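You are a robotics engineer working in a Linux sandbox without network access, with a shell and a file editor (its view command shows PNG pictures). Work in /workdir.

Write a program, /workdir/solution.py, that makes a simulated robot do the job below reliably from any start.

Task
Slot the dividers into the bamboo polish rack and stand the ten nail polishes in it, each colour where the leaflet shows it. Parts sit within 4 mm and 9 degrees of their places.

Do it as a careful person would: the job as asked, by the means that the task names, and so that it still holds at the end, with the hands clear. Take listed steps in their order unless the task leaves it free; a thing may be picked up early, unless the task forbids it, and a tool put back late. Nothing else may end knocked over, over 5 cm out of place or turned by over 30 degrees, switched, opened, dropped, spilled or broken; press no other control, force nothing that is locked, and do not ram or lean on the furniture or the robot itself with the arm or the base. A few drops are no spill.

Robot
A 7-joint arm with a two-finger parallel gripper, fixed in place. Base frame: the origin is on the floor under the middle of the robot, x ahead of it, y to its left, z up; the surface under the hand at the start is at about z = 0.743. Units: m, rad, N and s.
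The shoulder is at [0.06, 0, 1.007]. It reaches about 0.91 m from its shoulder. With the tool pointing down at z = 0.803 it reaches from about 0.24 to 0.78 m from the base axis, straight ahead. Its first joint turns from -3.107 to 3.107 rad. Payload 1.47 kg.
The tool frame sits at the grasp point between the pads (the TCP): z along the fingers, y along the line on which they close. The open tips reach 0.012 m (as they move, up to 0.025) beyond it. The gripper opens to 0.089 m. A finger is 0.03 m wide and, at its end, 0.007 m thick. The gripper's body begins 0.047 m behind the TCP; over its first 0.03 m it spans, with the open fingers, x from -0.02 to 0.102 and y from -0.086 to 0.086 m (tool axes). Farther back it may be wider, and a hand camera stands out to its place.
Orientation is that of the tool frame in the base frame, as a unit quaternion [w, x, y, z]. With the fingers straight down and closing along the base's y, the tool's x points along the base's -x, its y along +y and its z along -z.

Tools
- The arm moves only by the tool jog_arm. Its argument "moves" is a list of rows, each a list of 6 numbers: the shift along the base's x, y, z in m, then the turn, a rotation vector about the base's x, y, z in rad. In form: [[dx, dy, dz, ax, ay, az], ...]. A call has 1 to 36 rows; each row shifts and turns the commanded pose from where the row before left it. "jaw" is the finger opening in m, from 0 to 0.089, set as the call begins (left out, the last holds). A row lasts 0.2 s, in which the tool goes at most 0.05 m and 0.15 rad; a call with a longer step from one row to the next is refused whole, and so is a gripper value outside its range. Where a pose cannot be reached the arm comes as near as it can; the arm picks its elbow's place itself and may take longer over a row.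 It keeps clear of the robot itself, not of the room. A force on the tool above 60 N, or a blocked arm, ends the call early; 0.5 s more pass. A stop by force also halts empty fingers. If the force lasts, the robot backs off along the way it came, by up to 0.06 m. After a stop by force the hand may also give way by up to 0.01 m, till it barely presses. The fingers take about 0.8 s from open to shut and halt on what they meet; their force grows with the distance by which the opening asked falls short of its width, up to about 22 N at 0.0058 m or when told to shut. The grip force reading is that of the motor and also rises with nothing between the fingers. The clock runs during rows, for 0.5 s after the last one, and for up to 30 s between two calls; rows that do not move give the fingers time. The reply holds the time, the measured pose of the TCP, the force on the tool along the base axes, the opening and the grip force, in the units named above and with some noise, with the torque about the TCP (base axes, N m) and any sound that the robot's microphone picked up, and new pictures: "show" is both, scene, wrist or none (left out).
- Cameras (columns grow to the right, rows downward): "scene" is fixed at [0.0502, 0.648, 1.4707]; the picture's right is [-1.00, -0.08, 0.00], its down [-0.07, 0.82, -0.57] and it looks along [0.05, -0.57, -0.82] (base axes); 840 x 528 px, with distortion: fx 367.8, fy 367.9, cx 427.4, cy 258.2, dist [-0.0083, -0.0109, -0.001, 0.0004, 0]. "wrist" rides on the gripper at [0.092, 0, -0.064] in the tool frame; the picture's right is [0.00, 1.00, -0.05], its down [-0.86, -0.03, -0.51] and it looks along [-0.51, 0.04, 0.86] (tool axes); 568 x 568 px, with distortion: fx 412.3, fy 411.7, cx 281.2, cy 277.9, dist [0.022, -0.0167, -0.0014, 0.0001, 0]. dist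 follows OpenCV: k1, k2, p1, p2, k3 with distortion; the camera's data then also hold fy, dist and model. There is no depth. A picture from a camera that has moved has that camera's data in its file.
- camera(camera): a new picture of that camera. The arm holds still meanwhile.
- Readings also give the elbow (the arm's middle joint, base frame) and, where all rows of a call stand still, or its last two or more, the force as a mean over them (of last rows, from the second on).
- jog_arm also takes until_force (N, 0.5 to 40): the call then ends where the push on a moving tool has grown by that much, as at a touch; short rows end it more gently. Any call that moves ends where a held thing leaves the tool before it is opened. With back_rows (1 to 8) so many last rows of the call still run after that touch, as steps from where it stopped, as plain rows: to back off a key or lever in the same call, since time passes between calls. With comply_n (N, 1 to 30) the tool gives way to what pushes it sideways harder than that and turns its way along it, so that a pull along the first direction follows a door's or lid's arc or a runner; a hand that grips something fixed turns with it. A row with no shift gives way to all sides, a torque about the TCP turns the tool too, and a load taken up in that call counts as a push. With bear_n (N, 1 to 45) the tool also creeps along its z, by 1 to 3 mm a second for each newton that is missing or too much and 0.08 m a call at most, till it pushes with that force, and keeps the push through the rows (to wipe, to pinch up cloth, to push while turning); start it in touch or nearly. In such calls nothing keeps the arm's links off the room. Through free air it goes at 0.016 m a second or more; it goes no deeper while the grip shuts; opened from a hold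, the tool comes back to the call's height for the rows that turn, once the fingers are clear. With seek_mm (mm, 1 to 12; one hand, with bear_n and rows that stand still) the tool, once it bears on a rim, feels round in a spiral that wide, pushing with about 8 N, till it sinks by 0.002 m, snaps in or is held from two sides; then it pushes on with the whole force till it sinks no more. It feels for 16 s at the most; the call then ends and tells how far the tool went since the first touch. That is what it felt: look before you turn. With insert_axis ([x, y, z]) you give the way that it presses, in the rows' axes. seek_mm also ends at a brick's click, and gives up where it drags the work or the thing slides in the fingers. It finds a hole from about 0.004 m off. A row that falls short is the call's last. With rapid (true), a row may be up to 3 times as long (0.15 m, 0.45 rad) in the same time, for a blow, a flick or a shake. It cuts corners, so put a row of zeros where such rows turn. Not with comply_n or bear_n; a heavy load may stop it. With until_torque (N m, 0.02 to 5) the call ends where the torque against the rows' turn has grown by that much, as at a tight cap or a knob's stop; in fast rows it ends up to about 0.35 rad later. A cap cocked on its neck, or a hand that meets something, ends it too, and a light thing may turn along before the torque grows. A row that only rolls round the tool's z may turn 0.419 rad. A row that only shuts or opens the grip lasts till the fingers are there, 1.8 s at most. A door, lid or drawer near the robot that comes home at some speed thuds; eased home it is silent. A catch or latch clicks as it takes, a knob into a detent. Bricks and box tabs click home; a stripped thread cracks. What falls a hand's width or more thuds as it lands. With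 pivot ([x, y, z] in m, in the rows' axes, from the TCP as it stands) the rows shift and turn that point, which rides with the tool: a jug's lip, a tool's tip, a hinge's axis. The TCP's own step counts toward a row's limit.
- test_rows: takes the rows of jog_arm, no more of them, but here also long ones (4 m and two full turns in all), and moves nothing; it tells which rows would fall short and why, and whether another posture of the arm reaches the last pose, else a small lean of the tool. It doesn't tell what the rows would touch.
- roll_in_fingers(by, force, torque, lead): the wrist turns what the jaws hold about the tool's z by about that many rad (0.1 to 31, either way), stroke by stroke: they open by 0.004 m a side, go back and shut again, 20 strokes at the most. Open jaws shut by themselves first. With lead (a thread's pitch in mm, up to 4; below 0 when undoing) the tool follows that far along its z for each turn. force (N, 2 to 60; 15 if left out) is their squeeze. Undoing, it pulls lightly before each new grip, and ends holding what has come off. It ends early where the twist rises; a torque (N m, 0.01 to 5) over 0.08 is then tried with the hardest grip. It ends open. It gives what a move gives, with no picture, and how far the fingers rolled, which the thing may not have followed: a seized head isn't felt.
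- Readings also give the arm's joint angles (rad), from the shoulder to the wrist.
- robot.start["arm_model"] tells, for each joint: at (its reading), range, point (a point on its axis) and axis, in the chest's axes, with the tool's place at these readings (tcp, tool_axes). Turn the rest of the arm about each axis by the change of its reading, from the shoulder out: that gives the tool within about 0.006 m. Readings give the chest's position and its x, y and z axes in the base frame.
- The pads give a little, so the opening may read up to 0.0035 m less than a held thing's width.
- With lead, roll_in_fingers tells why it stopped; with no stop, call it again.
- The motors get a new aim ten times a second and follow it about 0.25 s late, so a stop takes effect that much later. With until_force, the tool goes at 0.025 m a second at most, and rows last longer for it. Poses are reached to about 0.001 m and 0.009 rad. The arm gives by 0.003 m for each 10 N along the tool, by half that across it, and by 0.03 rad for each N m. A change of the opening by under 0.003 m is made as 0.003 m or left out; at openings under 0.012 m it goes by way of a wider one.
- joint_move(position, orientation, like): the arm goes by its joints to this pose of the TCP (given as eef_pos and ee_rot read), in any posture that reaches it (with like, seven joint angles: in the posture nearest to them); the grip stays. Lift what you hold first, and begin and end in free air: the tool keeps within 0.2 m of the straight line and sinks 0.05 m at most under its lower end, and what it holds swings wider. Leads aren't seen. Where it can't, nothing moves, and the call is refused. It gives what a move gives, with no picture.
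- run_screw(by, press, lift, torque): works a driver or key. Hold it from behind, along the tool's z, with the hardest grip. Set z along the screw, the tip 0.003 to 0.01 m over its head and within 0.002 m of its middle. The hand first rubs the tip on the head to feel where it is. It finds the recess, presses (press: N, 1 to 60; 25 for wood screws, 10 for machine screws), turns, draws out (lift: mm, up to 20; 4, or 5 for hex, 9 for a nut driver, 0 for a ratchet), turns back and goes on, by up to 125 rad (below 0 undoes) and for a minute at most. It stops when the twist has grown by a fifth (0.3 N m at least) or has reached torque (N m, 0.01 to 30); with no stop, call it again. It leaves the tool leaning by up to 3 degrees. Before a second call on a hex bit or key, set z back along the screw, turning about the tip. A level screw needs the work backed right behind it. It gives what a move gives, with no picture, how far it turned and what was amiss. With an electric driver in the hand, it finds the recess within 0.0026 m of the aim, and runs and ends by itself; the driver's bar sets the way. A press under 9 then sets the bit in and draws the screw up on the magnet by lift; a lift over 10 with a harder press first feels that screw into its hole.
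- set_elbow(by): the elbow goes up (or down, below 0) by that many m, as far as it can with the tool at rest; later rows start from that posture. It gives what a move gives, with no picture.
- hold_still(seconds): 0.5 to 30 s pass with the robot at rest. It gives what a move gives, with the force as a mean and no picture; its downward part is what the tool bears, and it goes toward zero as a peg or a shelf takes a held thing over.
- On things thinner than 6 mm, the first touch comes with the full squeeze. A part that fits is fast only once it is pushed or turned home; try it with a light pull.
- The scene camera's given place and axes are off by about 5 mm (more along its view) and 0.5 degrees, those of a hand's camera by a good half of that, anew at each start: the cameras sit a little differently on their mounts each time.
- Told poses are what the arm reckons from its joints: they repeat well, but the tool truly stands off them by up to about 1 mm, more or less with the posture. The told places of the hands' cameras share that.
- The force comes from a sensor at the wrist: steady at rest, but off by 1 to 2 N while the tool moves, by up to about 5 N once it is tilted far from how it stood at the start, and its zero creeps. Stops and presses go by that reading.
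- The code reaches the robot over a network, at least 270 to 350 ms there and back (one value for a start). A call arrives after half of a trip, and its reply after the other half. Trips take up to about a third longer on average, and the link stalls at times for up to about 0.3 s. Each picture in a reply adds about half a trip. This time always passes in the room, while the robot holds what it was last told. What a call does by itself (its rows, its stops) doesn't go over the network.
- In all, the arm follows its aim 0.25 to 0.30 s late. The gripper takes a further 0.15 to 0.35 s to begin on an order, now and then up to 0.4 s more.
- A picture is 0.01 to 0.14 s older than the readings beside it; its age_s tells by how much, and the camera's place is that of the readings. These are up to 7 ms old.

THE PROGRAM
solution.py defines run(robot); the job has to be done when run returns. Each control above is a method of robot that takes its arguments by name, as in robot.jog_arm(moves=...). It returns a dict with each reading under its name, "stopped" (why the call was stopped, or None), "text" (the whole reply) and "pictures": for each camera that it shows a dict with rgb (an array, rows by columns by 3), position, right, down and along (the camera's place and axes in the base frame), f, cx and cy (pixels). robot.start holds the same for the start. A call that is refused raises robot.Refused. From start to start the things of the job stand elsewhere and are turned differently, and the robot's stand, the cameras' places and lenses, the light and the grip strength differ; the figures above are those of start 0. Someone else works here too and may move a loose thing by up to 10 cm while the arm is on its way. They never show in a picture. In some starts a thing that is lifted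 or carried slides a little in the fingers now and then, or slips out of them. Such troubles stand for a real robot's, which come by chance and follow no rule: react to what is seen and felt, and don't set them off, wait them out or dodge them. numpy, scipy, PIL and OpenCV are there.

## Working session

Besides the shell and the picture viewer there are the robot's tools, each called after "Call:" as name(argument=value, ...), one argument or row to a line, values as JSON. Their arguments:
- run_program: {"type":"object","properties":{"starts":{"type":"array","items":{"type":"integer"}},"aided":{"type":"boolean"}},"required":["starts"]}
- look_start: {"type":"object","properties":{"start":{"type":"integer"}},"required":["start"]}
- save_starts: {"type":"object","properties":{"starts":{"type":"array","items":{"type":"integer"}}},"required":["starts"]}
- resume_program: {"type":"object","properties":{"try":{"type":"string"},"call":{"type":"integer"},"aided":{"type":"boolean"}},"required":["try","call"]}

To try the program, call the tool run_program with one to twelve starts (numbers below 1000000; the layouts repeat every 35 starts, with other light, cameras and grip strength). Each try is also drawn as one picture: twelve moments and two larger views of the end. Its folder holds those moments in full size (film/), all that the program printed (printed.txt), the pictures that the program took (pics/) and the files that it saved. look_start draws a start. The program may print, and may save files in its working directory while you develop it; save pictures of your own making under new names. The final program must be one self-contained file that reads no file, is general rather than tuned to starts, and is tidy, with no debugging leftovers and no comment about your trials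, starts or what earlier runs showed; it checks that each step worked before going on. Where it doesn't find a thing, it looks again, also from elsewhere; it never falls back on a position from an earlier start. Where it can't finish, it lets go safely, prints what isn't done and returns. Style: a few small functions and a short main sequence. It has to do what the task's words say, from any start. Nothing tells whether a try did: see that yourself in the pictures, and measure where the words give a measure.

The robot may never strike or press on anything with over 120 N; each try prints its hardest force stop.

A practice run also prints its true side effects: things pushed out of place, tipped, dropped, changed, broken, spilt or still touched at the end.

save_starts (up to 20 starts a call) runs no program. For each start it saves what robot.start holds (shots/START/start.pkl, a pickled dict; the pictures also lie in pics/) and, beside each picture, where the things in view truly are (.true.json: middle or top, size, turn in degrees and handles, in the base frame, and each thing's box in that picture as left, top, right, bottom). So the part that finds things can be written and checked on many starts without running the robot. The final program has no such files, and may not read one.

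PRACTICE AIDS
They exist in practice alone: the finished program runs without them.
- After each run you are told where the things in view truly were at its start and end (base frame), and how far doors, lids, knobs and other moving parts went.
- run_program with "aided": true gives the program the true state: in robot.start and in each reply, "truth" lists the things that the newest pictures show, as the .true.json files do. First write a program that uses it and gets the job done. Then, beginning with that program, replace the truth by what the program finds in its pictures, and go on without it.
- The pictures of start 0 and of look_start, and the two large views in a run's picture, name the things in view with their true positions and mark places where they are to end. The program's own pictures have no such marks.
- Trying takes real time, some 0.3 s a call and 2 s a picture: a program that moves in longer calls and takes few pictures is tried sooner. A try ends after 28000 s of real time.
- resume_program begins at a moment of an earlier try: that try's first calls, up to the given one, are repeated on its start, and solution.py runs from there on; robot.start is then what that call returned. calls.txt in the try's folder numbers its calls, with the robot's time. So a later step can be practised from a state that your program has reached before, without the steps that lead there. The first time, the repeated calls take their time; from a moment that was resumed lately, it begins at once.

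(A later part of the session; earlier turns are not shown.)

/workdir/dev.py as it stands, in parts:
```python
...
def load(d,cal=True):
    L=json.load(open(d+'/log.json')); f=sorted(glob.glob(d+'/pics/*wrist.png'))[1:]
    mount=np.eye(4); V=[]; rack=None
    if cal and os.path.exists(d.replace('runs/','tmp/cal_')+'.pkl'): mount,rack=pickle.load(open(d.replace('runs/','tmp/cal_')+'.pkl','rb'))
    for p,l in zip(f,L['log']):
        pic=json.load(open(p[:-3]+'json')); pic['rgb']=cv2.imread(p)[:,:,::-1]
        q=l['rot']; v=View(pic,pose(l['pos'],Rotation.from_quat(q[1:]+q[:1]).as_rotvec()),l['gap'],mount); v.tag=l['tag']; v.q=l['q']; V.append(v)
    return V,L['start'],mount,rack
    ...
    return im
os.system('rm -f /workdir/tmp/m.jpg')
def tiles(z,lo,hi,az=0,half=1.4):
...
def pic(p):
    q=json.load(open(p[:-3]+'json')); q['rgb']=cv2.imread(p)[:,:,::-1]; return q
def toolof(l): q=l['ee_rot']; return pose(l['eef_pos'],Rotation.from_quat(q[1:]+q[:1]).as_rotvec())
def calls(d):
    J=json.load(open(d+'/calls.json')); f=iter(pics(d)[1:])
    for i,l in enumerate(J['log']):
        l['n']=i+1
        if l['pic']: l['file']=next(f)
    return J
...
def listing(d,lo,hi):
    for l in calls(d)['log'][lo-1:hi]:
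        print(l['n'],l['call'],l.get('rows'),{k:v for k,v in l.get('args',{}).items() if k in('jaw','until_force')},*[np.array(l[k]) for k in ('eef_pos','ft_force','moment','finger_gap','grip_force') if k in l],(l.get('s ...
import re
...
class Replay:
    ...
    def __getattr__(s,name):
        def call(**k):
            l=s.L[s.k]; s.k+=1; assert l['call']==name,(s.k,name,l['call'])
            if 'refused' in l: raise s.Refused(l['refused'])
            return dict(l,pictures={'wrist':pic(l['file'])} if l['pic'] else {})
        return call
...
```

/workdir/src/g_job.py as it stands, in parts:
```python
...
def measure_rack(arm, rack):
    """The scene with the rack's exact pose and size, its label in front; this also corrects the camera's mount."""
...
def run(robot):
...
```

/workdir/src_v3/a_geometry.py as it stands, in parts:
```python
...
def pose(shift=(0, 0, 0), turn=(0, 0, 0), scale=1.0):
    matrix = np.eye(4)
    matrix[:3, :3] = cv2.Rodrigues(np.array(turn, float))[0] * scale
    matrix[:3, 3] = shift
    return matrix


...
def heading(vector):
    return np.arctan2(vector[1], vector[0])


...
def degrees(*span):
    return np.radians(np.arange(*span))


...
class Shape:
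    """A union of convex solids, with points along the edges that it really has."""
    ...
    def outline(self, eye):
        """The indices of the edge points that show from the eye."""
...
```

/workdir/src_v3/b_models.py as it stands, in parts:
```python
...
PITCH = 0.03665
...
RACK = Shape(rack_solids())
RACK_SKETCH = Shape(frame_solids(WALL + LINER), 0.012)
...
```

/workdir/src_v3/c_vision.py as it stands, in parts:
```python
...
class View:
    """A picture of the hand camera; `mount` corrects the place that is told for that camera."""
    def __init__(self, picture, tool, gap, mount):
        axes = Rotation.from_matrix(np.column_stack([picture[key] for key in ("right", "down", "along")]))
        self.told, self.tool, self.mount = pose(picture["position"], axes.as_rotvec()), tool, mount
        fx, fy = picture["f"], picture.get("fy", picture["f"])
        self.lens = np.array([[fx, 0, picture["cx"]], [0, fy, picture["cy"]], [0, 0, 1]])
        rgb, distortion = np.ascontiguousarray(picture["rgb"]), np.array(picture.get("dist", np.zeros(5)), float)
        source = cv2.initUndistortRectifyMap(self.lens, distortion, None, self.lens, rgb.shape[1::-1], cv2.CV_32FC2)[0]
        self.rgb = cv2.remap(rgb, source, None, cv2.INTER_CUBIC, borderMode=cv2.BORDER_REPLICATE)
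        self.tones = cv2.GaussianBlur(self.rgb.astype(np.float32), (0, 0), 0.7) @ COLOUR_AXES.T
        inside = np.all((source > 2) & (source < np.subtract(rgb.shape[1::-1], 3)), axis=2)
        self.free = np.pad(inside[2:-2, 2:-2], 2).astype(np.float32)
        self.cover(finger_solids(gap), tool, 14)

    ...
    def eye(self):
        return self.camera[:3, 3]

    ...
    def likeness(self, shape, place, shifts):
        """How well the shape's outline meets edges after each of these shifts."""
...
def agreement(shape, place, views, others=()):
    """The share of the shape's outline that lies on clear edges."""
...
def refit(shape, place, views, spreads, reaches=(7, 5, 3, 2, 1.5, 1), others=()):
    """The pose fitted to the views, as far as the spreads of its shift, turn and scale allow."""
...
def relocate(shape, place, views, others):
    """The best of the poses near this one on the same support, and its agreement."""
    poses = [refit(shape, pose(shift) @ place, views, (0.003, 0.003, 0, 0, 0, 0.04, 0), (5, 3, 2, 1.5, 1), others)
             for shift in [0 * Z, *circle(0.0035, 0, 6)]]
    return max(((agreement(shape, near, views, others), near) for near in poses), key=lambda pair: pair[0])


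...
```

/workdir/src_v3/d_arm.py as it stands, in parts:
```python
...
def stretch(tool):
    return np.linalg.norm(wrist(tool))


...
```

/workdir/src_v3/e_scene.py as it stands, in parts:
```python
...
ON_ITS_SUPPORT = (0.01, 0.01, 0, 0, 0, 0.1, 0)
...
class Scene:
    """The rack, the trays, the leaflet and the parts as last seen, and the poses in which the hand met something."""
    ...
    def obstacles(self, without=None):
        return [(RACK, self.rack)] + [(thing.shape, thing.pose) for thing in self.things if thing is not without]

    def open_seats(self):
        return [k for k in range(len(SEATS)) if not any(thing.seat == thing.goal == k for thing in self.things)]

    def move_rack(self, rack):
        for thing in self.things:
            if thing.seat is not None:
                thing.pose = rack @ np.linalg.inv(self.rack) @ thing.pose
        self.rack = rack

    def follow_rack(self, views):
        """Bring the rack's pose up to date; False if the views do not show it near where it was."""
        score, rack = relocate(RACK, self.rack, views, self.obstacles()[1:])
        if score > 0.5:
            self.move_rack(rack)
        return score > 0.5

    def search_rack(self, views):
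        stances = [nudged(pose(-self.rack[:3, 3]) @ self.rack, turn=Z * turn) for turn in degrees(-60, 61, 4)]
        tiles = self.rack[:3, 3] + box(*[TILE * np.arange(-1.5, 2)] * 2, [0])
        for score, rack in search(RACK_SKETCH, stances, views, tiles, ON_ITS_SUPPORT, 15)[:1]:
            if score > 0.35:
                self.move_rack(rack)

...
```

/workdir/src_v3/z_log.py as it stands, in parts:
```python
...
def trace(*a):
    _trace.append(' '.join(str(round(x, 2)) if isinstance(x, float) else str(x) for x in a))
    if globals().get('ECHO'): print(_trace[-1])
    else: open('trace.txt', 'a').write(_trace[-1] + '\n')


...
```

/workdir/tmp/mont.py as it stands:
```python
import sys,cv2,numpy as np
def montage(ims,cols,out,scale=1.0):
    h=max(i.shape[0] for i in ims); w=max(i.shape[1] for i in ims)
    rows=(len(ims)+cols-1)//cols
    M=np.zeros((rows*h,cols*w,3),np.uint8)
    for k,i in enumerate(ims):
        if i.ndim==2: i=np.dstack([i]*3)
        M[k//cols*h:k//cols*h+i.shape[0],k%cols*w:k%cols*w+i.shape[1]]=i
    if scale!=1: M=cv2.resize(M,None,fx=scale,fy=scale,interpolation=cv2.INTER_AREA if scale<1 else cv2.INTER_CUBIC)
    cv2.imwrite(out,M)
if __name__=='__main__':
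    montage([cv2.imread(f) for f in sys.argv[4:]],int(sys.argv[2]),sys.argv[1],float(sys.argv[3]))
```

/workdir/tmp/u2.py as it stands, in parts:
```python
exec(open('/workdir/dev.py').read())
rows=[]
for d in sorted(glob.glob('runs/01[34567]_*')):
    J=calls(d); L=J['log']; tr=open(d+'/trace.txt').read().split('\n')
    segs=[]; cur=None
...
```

View /workdir/runs/019_start323/film.png

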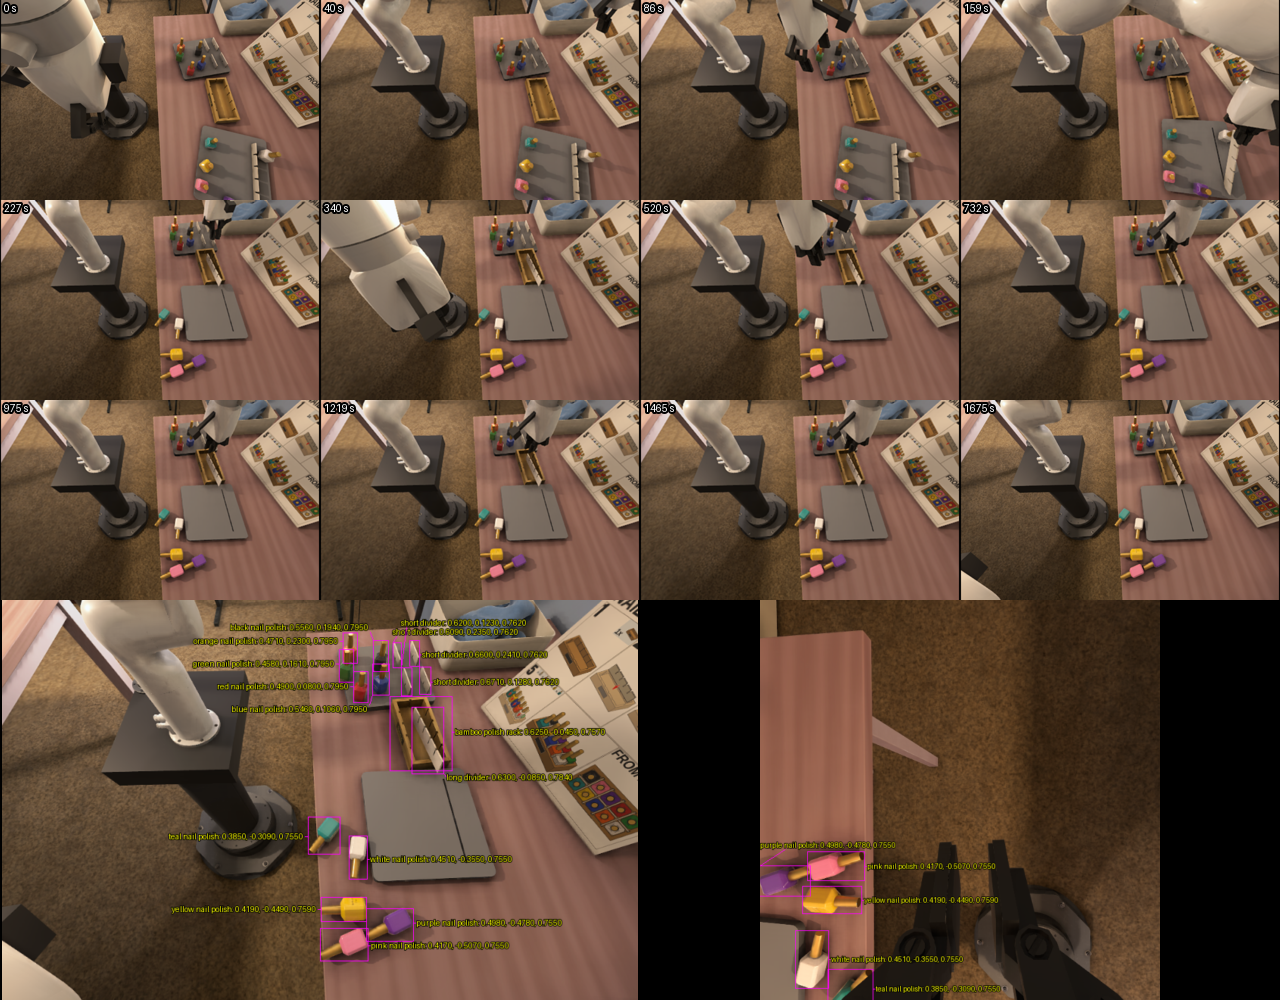

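```bash
cd /workdir; ls runs/019_start323/pics/*wrist.png | xargs -n1 basename | cut -c1-3 | tr '\n' ' '; sed -n 76,150p runs/019_start323/calls.txt | tr '\n' ';'; ls runs/019_start323/film
```

```text
000 003 007 011 014 018 022 025 029 033 036 040 044 048 051 055 059 062 066 069 073 076 080 084 087 091 094 098 103 105 115 120 123 126 130 134 137 140 144 149 161 165 169 172 175 179 182 185 188 192 195 198 201 204 208 211 214 218 221 224 227 230 234 237 240 243 246 250 253 257 260 263 266 269 272 275 279 282 285 288 291 295 298 301 304 307 310 314 317 320 323 326 329 332 335 339 342 346 349 352 355 358 361 364 367 370 374 377 380 384 387 390 393 396 399 402 405 408 411 415 418 422 425 428 431 434 437 440 443 446 449 453 456 459 462 465 468 472 475 478 481 484 487 490 493 496 499 502 506 509 512 515 518 522 525 528 531 534 537 540 543 547 550 553 556 559 562 565 568 571 574 577 580 583 587 590 593 596 599 602 605 609 612 615 618 621 624 627 630 634 637 640 643 646 649 652 655 658 661 664 667 671 674 677 680 683 686 689 692 695 698 701 704 707 710 713 716 720 723 726 729 732 735 738 741 744 747 750 753 757 760 763 766 769 772 775 778 781 784 787 790 794 797 800 803 806 809 812 815 818 821 824 827 830 833 836 839 843 846 849 852 855 858 861 864 867 870 873 876 879 882 886 889 892 895 898 901 904 907 910 913 76 112.7 s joint_move;77 113.7 s jog_arm;78 114.0 s camera;79 116.5 s joint_move;80 118.3 s jog_arm;81 118.6 s camera;82 141.9 s jog_arm;83 144.8 s joint_move;84 145.9 s jog_arm;85 146.2 s camera;86 148.2 s jog_arm;87 148.5 s camera;88 150.1 s jog_arm;89 153.4 s jog_arm;90 154.9 s jog_arm;91 156.5 s jog_arm;92 158.6 s jog_arm;93 160.8 s joint_move;94 161.8 s jog_arm;95 162.2 s camera;96 164.8 s jog_arm;97 166.8 s joint_move;98 167.8 s jog_arm;99 168.2 s camera;100 170.9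 s joint_move;101 172.0 s jog_arm;102 172.3 s camera;103 175.2 s joint_move;104 176.3 s jog_arm;105 176.6 s camera;106 179.6 s joint_move;107 180.6 s jog_arm;108 181.0 s camera;109 190.2 s joint_move;110 191.2 s jog_arm;111 191.5 s camera;112 194.1 s joint_move;113 195.1 s jog_arm;114 195.4 s camera;115 198.4 s joint_move;116 199.4 s jog_arm;117 199.8 s camera;118 202.7 s joint_move;119 203.8 s jog_arm;120 204.1 s camera;121 207.9 s jog_arm;122 213.0 s joint_move;123 215.5 s jog_arm;124 215.8 s camera;125 218.5 s jog_arm;126 222.7 s jog_arm;127 224.1 s jog_arm;128 225.8 s jog_arm;129 227.4 s jog_arm;130 240.6 s jog_arm;131 241.7 s jog_arm;132 243.3 s joint_move;133 244.3 s jog_arm;134 244.7 s camera;135 246.7 s jog_arm;136 248.9 s joint_move;137 249.9 s jog_arm;138 250.3 s camera;139 252.8 s joint_move;140 253.9 s jog_arm;141 254.2 s camera;142 257.1 s joint_move;143 258.2 s jog_arm;144 258.5 s camera;145 261.5 s joint_move;146 262.6 s jog_arm;147 262.9 s camera;148 268.2 s joint_move;149 269.2 s jog_arm;150 269.5 s camera;00_0s.png
01_40s.png
02_86s.png
03_159s.png
04_227s.png
05_340s.png
06_520s.png
07_732s.png
08_975s.png
09_1219s.png
10_1465s.png
11_1675s.png
```

```bash
cd /workdir && cat > tmp/u3.py <<'E'
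exec(open('/workdir/dev.py').read())
d='runs/019_start323'
ims=[]
for n in ('103','105','115','120','123'):
    p=d+'/pics/%s_wrist.png'%n
    im=cv2.imread(p); cv2.putText(im,n,(5,25),0,.8,(0,255,255),2); ims.append(im); q=pic(p); print(n,q['position'],q['along'],q['right'])
im=cv2.imread(d+'/film/03_159s.png'); print(im.shape)
ims.append(cv2.resize(im[188:528,500:840],(568,568),interpolation=cv2.INTER_CUBIC))
montage(ims,3,'/workdir/tmp/m.jpg',.9)
E
python3 tmp/u3.py
```

```text
103 [0.6641, -0.46, 1.0027] [0.2324, -0.0146, -0.9725] [-0.9203, 0.3201, -0.2248]
105 [0.6749, -0.4632, 0.9335] [0.2373, -0.0128, -0.9713] [-0.9185, 0.3227, -0.2286]
115 [0.6416, -0.1913, 1.0326] [0.0461, 0.0529, -0.9976] [-0.9989, 0.0045, -0.0459]
120 [0.5, -0.2553, 1.0737] [0.5372, 0.0838, -0.8393] [-0.1687, 0.9856, -0.0097]
123 [0.645, -0.3761, 1.0739] [0.0503, 0.5407, -0.8397] [-0.997, 0.0766, -0.0103]
(400, 640, 3)
```

View /workdir/tmp/m.jpg

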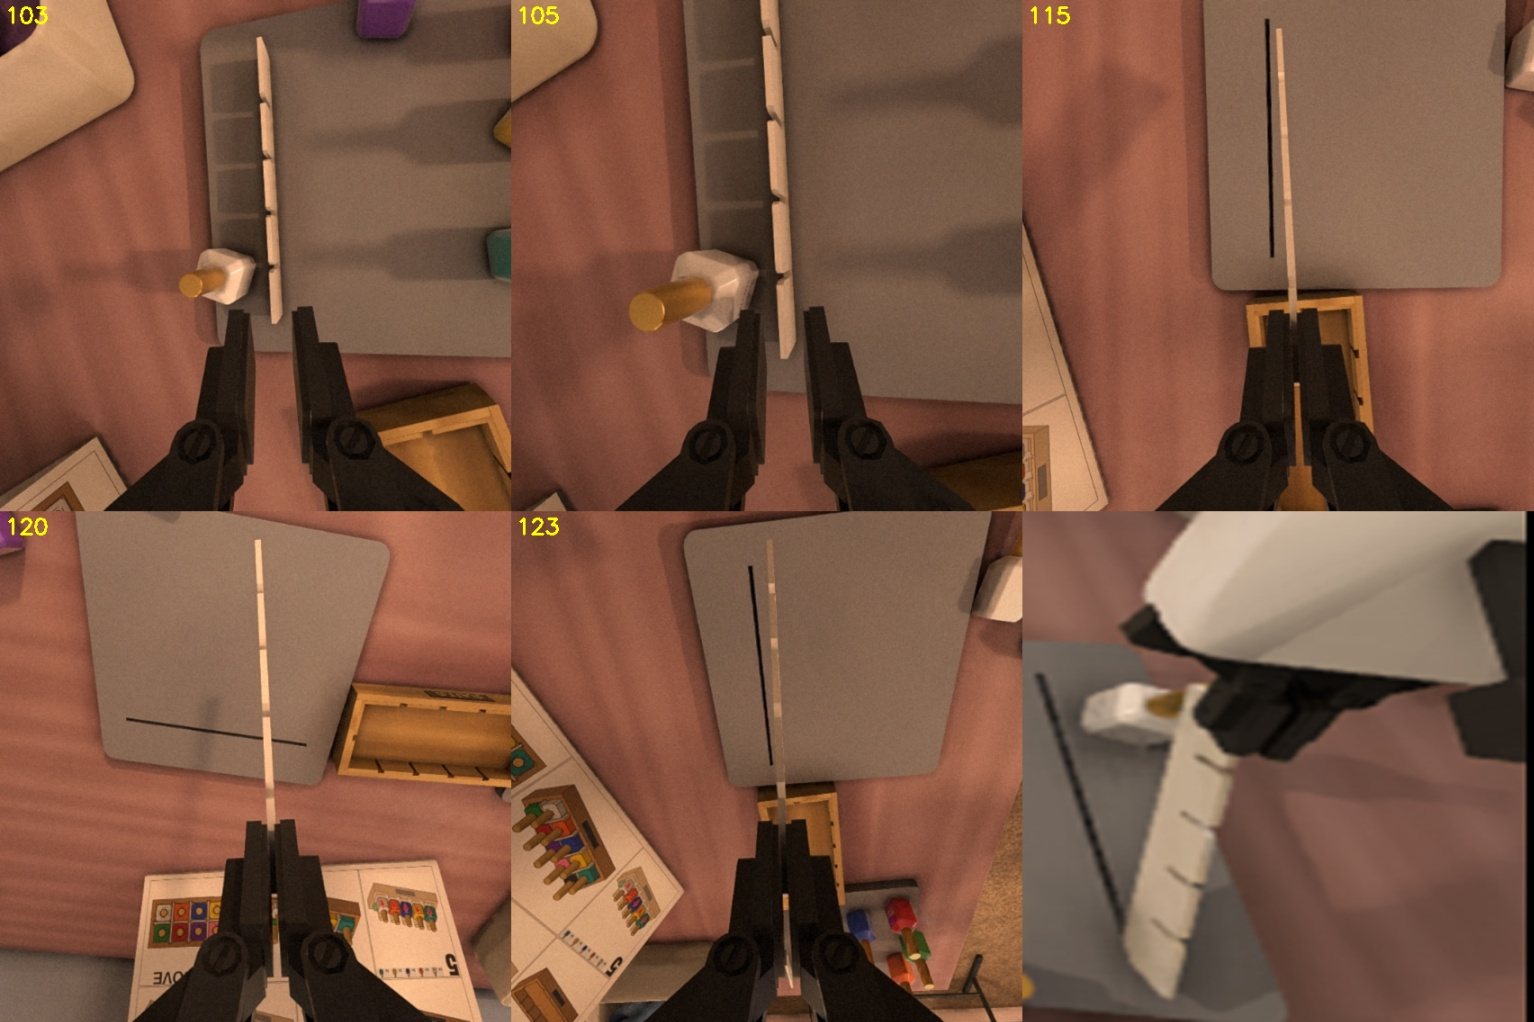

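View /workdir/runs/019_start323/film/03_159s.png

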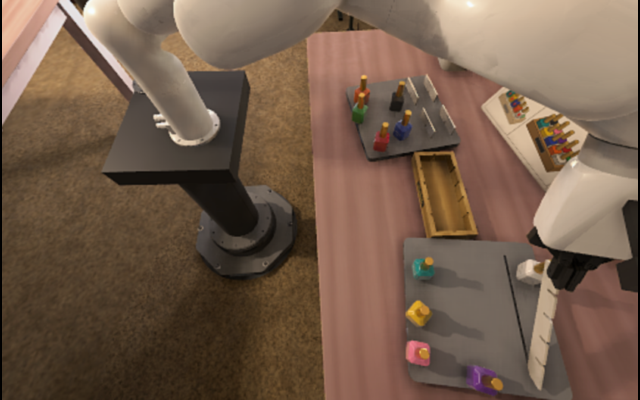

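```bash
cd /workdir && cat > tmp/u4.py <<'E'
exec(open('/workdir/dev.py').read())
rows=[]
for d in sorted(glob.glob('runs/01[34567]_*')):
    J=calls(d); L=J['log']
    for l in open(d+'/trace.txt'):
        m=re.match(r'(\d+) INSERT goal (\d+) .*up 1 1',l)
        if not m or int(m[2])>4: continue
        lo=int(m[1]); k=next((i for i in range(lo,min(lo+14,len(L))) if L[i].get('args',{}).get('jaw')==0),None)
        if k is None or 'eef_pos' not in L[k+2]: continue
        tool=toolof(L[k]); side=np.degrees(np.arcsin(abs(tool[2,1])))
        def tray(l):
            T=[t for t in l.get('truth') or [] if 'tray' in t['name']]
            return min(T,key=lambda t:np.linalg.norm(np.subtract(t['centre'],tool[:3,3]))) if T else None
        T=[tray(L[i]) for i in range(k-1,k+3)]
        if None in T: continue
        mv=[np.round((np.subtract(t['centre'],T[0]['centre']))*1000).astype(int).tolist() for t in T[1:]]
        rows.append((side,d[5:],int(d.split('start')[1])%35,int(m[2]),mv,[t['tilt'] for t in T[1:]],[L[i]['ft_force'][2] for i in range(k-1,k+3)],[L[i]['finger_gap'] for i in (k,k+1,k+2)]))
rows.sort(key=lambda r:-r[0])
for r in rows[:32]: print('%.1f'%r[0],*r[1:])
print(len(rows))
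for r in rows[32:]:
    if np.abs(r[4]).max()>2: print('%.1f'%r[0],*r[1:])
E
python3 tmp/u4.py; grep -h "rel RACK" runs/01[3-7]*/trace.txt | awk '{print $3}' | sort -n | awk '{a[NR]=$1} END{for(i=1;i<=25;i++) printf a[i]" "; print "| n",NR,"1%",a[int(NR*.01)],"5%",a[int(NR*.05)],"50%",a[int(NR*.5)]}'
```

```text
10.3 017_start253 8 0 [[0, 1, 0], [4, 1, 8], [5, 1, 0]] [0, 4, 0] [-0.6, -0.2, -4.0, -1.0] [0.0044, 0.0037, 0.0031]
0.4 017_start253 8 1 [[0, 0, 0], [0, 0, 0], [0, 0, 0]] [0, 0, 0] [0.5, 0.9, 0.2, 0.0] [0.0031, 0.0031, 0.0031]
0.3 017_start253 8 4 [[0, 0, 0], [0, 0, 0], [0, 0, 0]] [0, 0, 0] [0.8, 0.8, 0.5, 0.5] [0.0031, 0.0031, 0.0031]
0.2 017_start253 8 3 [[0, 0, 0], [0, 0, 0], [0, 0, 0]] [0, 0, 0] [0.7, 0.8, 0.5, 0.3] [0.0031, 0.0031, 0.0031]
0.0 017_start253 8 2 [[0, 0, 0], [0, 0, 0], [0, 0, 0]] [0, 0, 0] [0.5, 0.6, 0.2, -0.1] [0.0031, 0.0031, 0.0031]
5
0.23 0.57 0.58 0.6 0.61 0.61 0.63 0.63 0.63 0.64 0.64 0.64 0.65 0.65 0.65 0.66 0.66 0.66 0.66 0.66 0.66 0.67 0.67 0.67 0.67 | n 1342 1% 0.65 5% 0.7 50% 0.79
```

```bash
cd /workdir && cat > tmp/u4.py <<'E'
exec(open('/workdir/dev.py').read())
rows=[]
for d in sorted(glob.glob('runs/01[234567]_*')):
    J=calls(d); L=J['log']
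    for l in open(d+'/trace.txt'):
        m=re.match(r'(\d+) INSERT goal (\d+) ',l)
        if not m or int(m[2])>4 or 'up 0' in l: continue
        lo=int(m[1]); k=next((i for i in range(lo,min(lo+14,len(L))) if L[i].get('args',{}).get('jaw')==0),None)
        if k is None or 'eef_pos' not in L[k+2]: continue
        tool=toolof(L[k]); side=np.degrees(np.arcsin(abs(tool[2,1])))
        def B(l): return {t['name']:np.array(t['centre']) for t in l.get('truth') or [] if 'nail' in t['name']}
        b0=B(L[k-1]); mv=[int(1000*max([np.linalg.norm(c-b0[n]) for n,c in B(L[i]).items() if n in b0]+[0])) for i in range(k,k+3)]
        rows.append((side,d[5:],int(d.split('start')[1])%35,int(m[2]),mv,[L[i]['ft_force'][2] for i in range(k-2,k+3)],[L[i]['finger_gap'] for i in (k,k+1,k+2)],round(stretch(tool),3)))
rows.sort(key=lambda r:-r[0])
for r in rows[:24]: print('%.1f'%r[0],*r[1:])
print(len(rows))
for r in rows[24:]:
    if max(r[4])>2: print('%.1f'%r[0],*r[1:])
dz=np.array([r[5][3]-r[5][4] for r in rows[24:]]); print(dz.std(),dz.min(),dz.max())
E
python3 tmp/u4.py
```

```text
36.3 016_start203 28 0 [1, 1, 1] [-0.1, 0.1, 0.2, -0.5, -0.4] [0.0027, 0.0027, 0.0027] 0.618
24.9 016_start202 27 4 [0, 0, 0] [-0.3, 0.4, 0.3, 0.2, -0.2] [0.0, 0.014, 0.014] 0.642
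11.5 012_start148 8 0 [0, 0, 0] [0.2, 0.0, 0.6, -2.9, -0.4] [0.0048, 0.0036, 0.0033] 0.638
10.3 013_start183 8 0 [1, 16, 7] [1.6, 1.4, 1.7, -1.9, 0.8] [0.0044, 0.0031, 0.0031] 0.641
10.3 017_start253 8 0 [3, 14, 12] [-0.5, -0.6, -0.2, -4.0, -1.0] [0.0044, 0.0037, 0.0031] 0.643
10.2 014_start218 8 0 [1, 7, 7] [0.5, 0.3, 0.5, 0.2, -0.4] [0.0043, 0.0032, 0.0032] 0.641
5.9 014_start208 33 3 [1, 2, 2] [0.5, 0.5, 0.4, 0.3, 0.3] [0.0027, 0.0027, 0.0027] 0.565
5.8 017_start242 32 0 [2, 2, 2] [0.4, 0.3, 0.3, -0.2, -0.2] [0.0032, 0.0032, 0.0032] 0.641
5.0 013_start156 16 4 [0, 0, 0] [0.0, -0.1, 0.1, -0.2, 0.2] [0.0028, 0.0028, 0.0028] 0.616
4.9 016_start199 24 3 [1, 1, 1] [-0.4, -0.6, -0.7, -0.9, -1.1] [0.0029, 0.0029, 0.0029] 0.574
4.7 016_start201 26 0 [1, 2, 2] [1.1, 1.1, 0.9, 0.7, 0.6] [0.0032, 0.0032, 0.0032] 0.637
4.4 013_start166 26 0 [1, 1, 1] [0.2, -0.1, 0.0, 0.1, 0.4] [0.0031, 0.0031, 0.0031] 0.638
4.1 013_start172 32 0 [0, 1, 1] [-0.1, 0.2, 0.5, -0.3, -0.7] [0.0036, 0.0031, 0.0031] 0.642
2.9 015_start186 11 0 [0, 1, 1] [0.2, 0.3, 0.3, -0.3, -0.1] [0.0032, 0.0032, 0.0032] 0.64
2.6 013_start152 12 0 [0, 1, 1] [0.2, 0.2, 0.3, 0.1, -0.3] [0.0027, 0.0027, 0.0027] 0.643
1.6 017_start249 4 4 [1, 1, 1] [0.0, -0.2, -0.1, -0.7, -0.6] [0.0028, 0.0028, 0.0028] 0.539
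1.6 013_start152 12 4 [1, 1, 1] [0.3, 0.2, 0.2, 0.0, -0.1] [0.0027, 0.0027, 0.0027] 0.637
1.5 017_start222 12 0 [1, 1, 1] [-0.5, -0.3, -0.4, -1.0, -0.7] [0.0028, 0.0028, 0.0028] 0.642
1.4 013_start151 11 0 [0, 0, 0] [0.5, 0.3, 0.4, -0.3, -0.5] [0.0031, 0.0031, 0.0031] 0.637
1.0 014_start182 7 4 [0, 0, 0] [0.7, 0.7, 0.6, 0.5, -0.1] [0.0028, 0.0028, 0.0028] 0.58
0.5 016_start199 24 1 [0, 0, 0] [-0.3, -0.3, -0.5, -0.8, -0.9] [0.0029, 0.0029, 0.0029] 0.596
0.5 017_start249 4 3 [0, 0, 0] [-0.3, 0.3, 0.4, -0.1, -0.3] [0.0028, 0.0028, 0.0028] 0.492
0.5 013_start144 4 3 [0, 0, 0] [0.0, 0.1, 0.2, -0.6, -0.4] [0.0028, 0.0028, 0.0028] 0.493
0.5 016_start200 25 1 [0, 0, 0] [0.4, 0.3, 0.3, -0.1, 0.2] [0.0032, 0.0032, 0.0032] 0.568
295
0.3219129482368829 -0.9000000000000001 1.1
```

Call:
save_starts(
  starts=[323],
)

```text
shots/323: start.pkl, pics/000_scene.true.json, pics/000_wrist.true.json
```

```bash
cd /workdir; cat > tmp/u5.py <<'E'
exec(open('/workdir/dev.py').read())
rows=[]
for d in sorted(glob.glob('runs/01[234567]_*')):
    J=calls(d); L=J['log']
    for k,l in enumerate(L):
        if l.get('args',{}).get('jaw')==0 and 'eef_pos' in L[k+1] and 'jaw' not in L[k+1]['args']:
            j=k-3 if 'bear_n' in l['args'] else k-2
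            rows.append((L[k+1]['ft_force'][2]-L[j]['ft_force'][2],d[5:],k,l['finger_gap']))
rows.sort(); print(len(rows)); print(*rows[:14],sep='\n'); print(rows[-3:])
E
python3 tmp/u5.py
```

```text
1012
(-3.5, '013_start183', 89, 0.0044)
(-3.5, '017_start253', 125, 0.0044)
(-3.1, '012_start148', 89, 0.0048)
(-1.5, '013_start151', 196, 0.016)
(-1.5, '014_start184', 358, 0.0161)
(-1.4, '014_start182', 438, 0.0148)
(-1.4, '014_start184', 337, 0.0161)
(-1.4, '014_start184', 503, 0.0161)
(-1.3, '013_start165', 431, 0.0156)
(-1.3, '013_start183', 435, 0.0151)
(-1.3, '014_start184', 482, 0.0161)
(-1.3, '015_start190', 515, 0.0151)
(-1.3, '015_start197', 419, 0.0153)
(-1.3, '015_start197', 670, 0.0153)
[(2.5, '016_start199', 172, 0.0059), (2.5, '016_start200', 256, 0.008), (4.1, '015_start190', 330, 0.0076)]
```

```bash
cd /workdir && cat > tmp/u6.py <<'E'
exec(open('/workdir/dev.py').read())
d='runs/019_start323'; S=pickle.load(open('shots/323/start.pkl','rb')); mount=np.eye(4)
TC=np.linalg.inv(View(S['pictures']['wrist'],toolof(S),.089,mount).told)@toolof(S)
def V(n,gap):
    p=pic(d+'/pics/%03d_wrist.png'%n); t=View(p,np.eye(4),gap,mount).told
    return View(p,t@TC,gap,mount)
class A:
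    mount=mount; it=iter([V(n,.089) for n in (7,11,14,18,22,25,29)])
    def look_at(s,*a,**k): return next(s.it)
sc=measure_rack(A(),pose((.644,-.229,.74),Z*np.radians(-87),1.02)); print(sc.rack[:3,3],sc.scale)
def where(): return sc.rack[:2,3],np.degrees(heading(sc.rack[:3,0]))
def step(ns):
    W=[V(n,.003) for n in ns]; s,r=relocate(RACK,sc.rack,W,[]); print(ns,'rel %.2f'%s,r[:2,3],np.degrees(heading(r[:3,0])))
    T=pose((.625,-.045,sc.table),Z*np.radians(-85),sc.scale); print('   true %.2f'%relocate(RACK,T,W,[])[0])
    if not sc.follow_rack(W) and len(W)>1: sc.search_rack(W); print('  search',where())
for ns in ([115],[120,123,126,130],[134,137,140,144],[149],[161],[165,169,172,175]): step(ns)
ims=[]
for n in (126,130,134,137,140,144,149,161,165):
    im=cv2.imread(d+'/pics/%03d_wrist.png'%n); cv2.putText(im,str(n),(5,25),0,.8,(0,255,255),2); ims.append(im)
montage(ims,3,'/workdir/tmp/m.jpg',.6)
E
python3 tmp/u6.py
```

```text
[ 0.645 -0.229  0.74 ] 1.0235916160974217
[115] rel 0.12 [ 0.649 -0.23 ] -87.04724883636295
   true 0.78
[120, 123, 126, 130] rel 0.15 [ 0.643 -0.229] -85.2557386373962
   true 0.81
  search (array([ 0.629, -0.076]), np.float64(-84.64394430641731))
[134, 137, 140, 144] rel 0.53 [ 0.63  -0.082] -84.66892660283915
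   true 0.77
[149] rel 0.64 [ 0.63  -0.082] -84.61493010988546
   true 0.76
[161] rel 0.55 [ 0.63  -0.082] -84.61231163936326
   true 0.80
[165, 169, 172, 175] rel 0.54 [ 0.63  -0.082] -84.61096899725842
   true 0.77
```

```bash
cd /workdir && cat > tmp/u7.py <<'E'
exec(open('/workdir/dev.py').read())
from multiprocessing import Pool
cv2.setNumThreads(1)
ENDS=Shape(RACK_SKETCH.solids,(1,0.002,1))
def stats(sc,views):
    others=sc.obstacles()[1:]
    s,rack=relocate(RACK,sc.rack,views,others)
    shifts=np.outer(np.arange(-0.12,0.12,0.002),rack[:3,0])
    sh=shifts[np.argmax(sum(v.likeness(ENDS,rack,shifts) for v in views))]
    r2=refit(RACK,pose(sh)@rack,views,ON_ITS_SUPPORT,others=others)
    n=sum(len(v.outline(ENDS,rack,others)[0]) for v in views)
    return [s,agreement(RACK,r2,views,others),np.linalg.norm((r2-rack)[:3,3]),agreement(ENDS,rack,views,others),agreement(ENDS,r2,views,others),n]
orig=Scene.follow_rack
def job(d):
    out=[]; rng=np.random.default_rng(0)
    def fr(sc,views):
        if len(views)>1 or rng.random()<.6:
            a=stats(sc,views); R=sc.rack
            off=rng.choice([-1,1])*(PITCH if rng.random()<.5 else rng.uniform(.012,.1))
            sc.move_rack(R@pose(X*off)); b=stats(sc,views); sc.move_rack(R)
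            out.append([len(views),views[0].eye[2]-sc.table,off,15-len(sc.open_seats())]+a+b)
        return orig(sc,views)
    Scene.follow_rack=fr
    try: run(Replay(d))
    except AssertionError as e: print(d,e)
    return out
with Pool(2) as P: R=sum(P.map(job,['runs/017_start%d'%n for n in (210,222,223,230)]),[])
np.save('tmp/rackstats.npy',R)
E
timeout 570 python3 tmp/u7.py; python3 - <<'E'
import numpy as np
np.set_printoptions(suppress=True,linewidth=200,precision=2)
R=np.load('/workdir/tmp/rackstats.npy'); a,b=R[:,4:10],R[:,10:]
print(len(R)); print('true: ends score, lowest'); print(R[np.argsort(a[:,3])[:10],:10])
print('true: alt better'); print(R[np.argsort(a[:,3]-a[:,4])[:5],:10])
ok=b[:,0]>.5; print('false accepted by old',ok.sum()); print(R[ok][np.argsort(-b[ok,3])[:12]][:,[0,1,2,3,10,11,12,13,14,15]])
E
```

```text
The dividers and the polishes sit in the rack as the leaflet shows.
The dividers and the polishes sit in the rack as the leaflet shows.
The dividers and the polishes sit in the rack as the leaflet shows.
The dividers and the polishes sit in the rack as the leaflet shows.
60
true: ends score, lowest
[[ 1.    0.2   0.04 14.    0.75  0.65  0.04  0.12  0.09  2.  ]
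 [ 1.    0.15  0.01  2.    0.58  0.42  0.04  0.39  0.16 60.  ]
 [ 1.    0.2  -0.02 12.    0.83  0.58  0.07  0.39  0.08  7.  ]
 [ 1.    0.28  0.04 14.    0.81  0.77  0.07  0.45  0.18  9.  ]
 [ 1.    0.28 -0.07  7.    0.83  0.6   0.07  0.47  0.41 16.  ]
 [ 1.    0.28 -0.07  7.    0.89  0.64  0.07  0.49  0.46 49.  ]
 [ 1.    0.2  -0.04  9.    0.69  0.53  0.04  0.5   0.16 16.  ]
 [ 1.    0.21  0.04 14.    0.77  0.77  0.    0.55  0.55 21.  ]
 [ 1.    0.2   0.04  8.    0.76  0.44  0.06  0.57  0.14 27.  ]
 [ 1.    0.28  0.04 14.    0.79  0.6   0.04  0.6   0.14 33.  ]]
true: alt better
[[  1.     0.3   -0.04  11.     0.79   0.79   0.     0.72   0.73 124.  ]
 [  1.     0.29   0.04  14.     0.84   0.84   0.     0.76   0.76  60.  ]
 [  1.     0.16  -0.04   4.     0.74   0.74   0.     0.81   0.81  93.  ]
 [  1.     0.28  -0.07   7.     0.81   0.81   0.     0.83   0.84 137.  ]
 [  1.     0.3   -0.04  11.     0.71   0.71   0.     0.76   0.76 107.  ]]
false accepted by old 41
[[  1.     0.22   0.04  11.     0.65   0.64   0.04   0.71   0.58  52.  ]
 [  1.     0.28  -0.07   7.     0.7    0.65   0.11   0.68   0.18  67.  ]
 [  1.     0.3   -0.04  11.     0.63   0.66   0.05   0.52   0.71  92.  ]
 [  1.     0.15   0.01   2.     0.53   0.72   0.01   0.47   0.68  91.  ]
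 [  1.     0.28  -0.04  11.     0.58   0.66   0.04   0.46   0.64  80.  ]
 [  1.     0.29  -0.07   7.     0.61   0.77   0.08   0.43   0.68 158.  ]
 [  1.     0.28  -0.04   5.     0.56   0.74   0.04   0.43   0.67 197.  ]
 [  1.     0.2    0.04  11.     0.52   0.62   0.03   0.42   0.47  85.  ]
 [  1.     0.29  -0.04   5.     0.58   0.47   0.05   0.41   0.4  149.  ]
 [  1.     0.17   0.01   2.     0.53   0.71   0.01   0.41   0.68 103.  ]
 [  1.     0.28   0.04  14.     0.59   0.56   0.01   0.4    0.38 100.  ]
 [  1.     0.2   -0.04   9.     0.58   0.5    0.01   0.37   0.36  79.  ]]
```

```bash
cd /workdir && python3 - <<'E'
import numpy as np
np.set_printoptions(suppress=True,linewidth=200,precision=2)
R=np.load('/workdir/tmp/rackstats.npy'); a,b=R[:,4:10],R[:,10:]; ok=b[:,0]>.5
print('true diff',np.sort(a[:,1]-a[:,0])[-6:],np.sort(a[:,4]-a[:,3])[-6:])
print('false diff all',np.sort((b[:,1]-b[:,0])[ok])); print('false diff ends',np.sort((b[:,4]-b[:,3])[ok]))
print(R[R[:,0]>1][:,[2,3,4,7,10,11,12,13,14]])
print(np.sort(b[ok,3])); print(np.sort(a[:,3]*(a[:,5]+10)/a[:,5])[:8])
E
```

```text
true diff [0. 0. 0. 0. 0. 0.] [0.   0.   0.   0.   0.   0.01]
false diff all [-0.3  -0.22 -0.21 -0.17 -0.12 -0.11 -0.11 -0.08 -0.05 -0.05 -0.02 -0.01 -0.    0.02  0.03  0.04  0.07  0.08  0.1   0.12  0.12  0.12  0.15  0.15  0.15  0.16  0.18  0.18  0.19  0.19  0.2   0.2   0.21
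  0.23  0.25  0.27  0.28  0.28  0.29  0.3   0.32]
false diff ends [-0.5  -0.2  -0.13 -0.13 -0.12 -0.12 -0.05 -0.05 -0.03 -0.02 -0.01 -0.01  0.01  0.05  0.12  0.18  0.19  0.21  0.23  0.24  0.25  0.27  0.32  0.33  0.37  0.46  0.48  0.49  0.55  0.58  0.58  0.6   0.61
  0.61  0.64  0.65  0.66  0.7   0.7   0.7   0.72]
[[ 0.04  0.    0.82  0.82  0.5   0.82  0.04  0.11  0.82]
 [ 0.03 15.    0.73  0.71  0.44  0.6   0.03  0.19  0.52]
 [ 0.04  0.    0.8   0.79  0.52  0.8   0.04  0.14  0.79]
 [ 0.03 15.    0.7   0.73  0.42  0.57  0.04  0.2   0.52]
 [ 0.04  0.    0.83  0.83  0.52  0.83  0.03  0.13  0.83]
 [ 0.03 15.    0.77  0.78  0.47  0.65  0.03  0.2   0.58]
 [ 0.04  0.    0.79  0.76  0.5   0.79  0.04  0.12  0.76]
 [ 0.03 15.    0.74  0.72  0.5   0.63  0.03  0.29  0.55]]
[0.07 0.08 0.1  0.1  0.1  0.11 0.12 0.12 0.13 0.13 0.13 0.13 0.13 0.14 0.17 0.18 0.22 0.24 0.25 0.26 0.27 0.29 0.32 0.32 0.33 0.33 0.33 0.33 0.37 0.37 0.4  0.41 0.41 0.42 0.43 0.43 0.46 0.47 0.52
 0.68 0.71]
[0.45 0.59 0.73 0.74 0.74 0.75 0.76 0.76]
```

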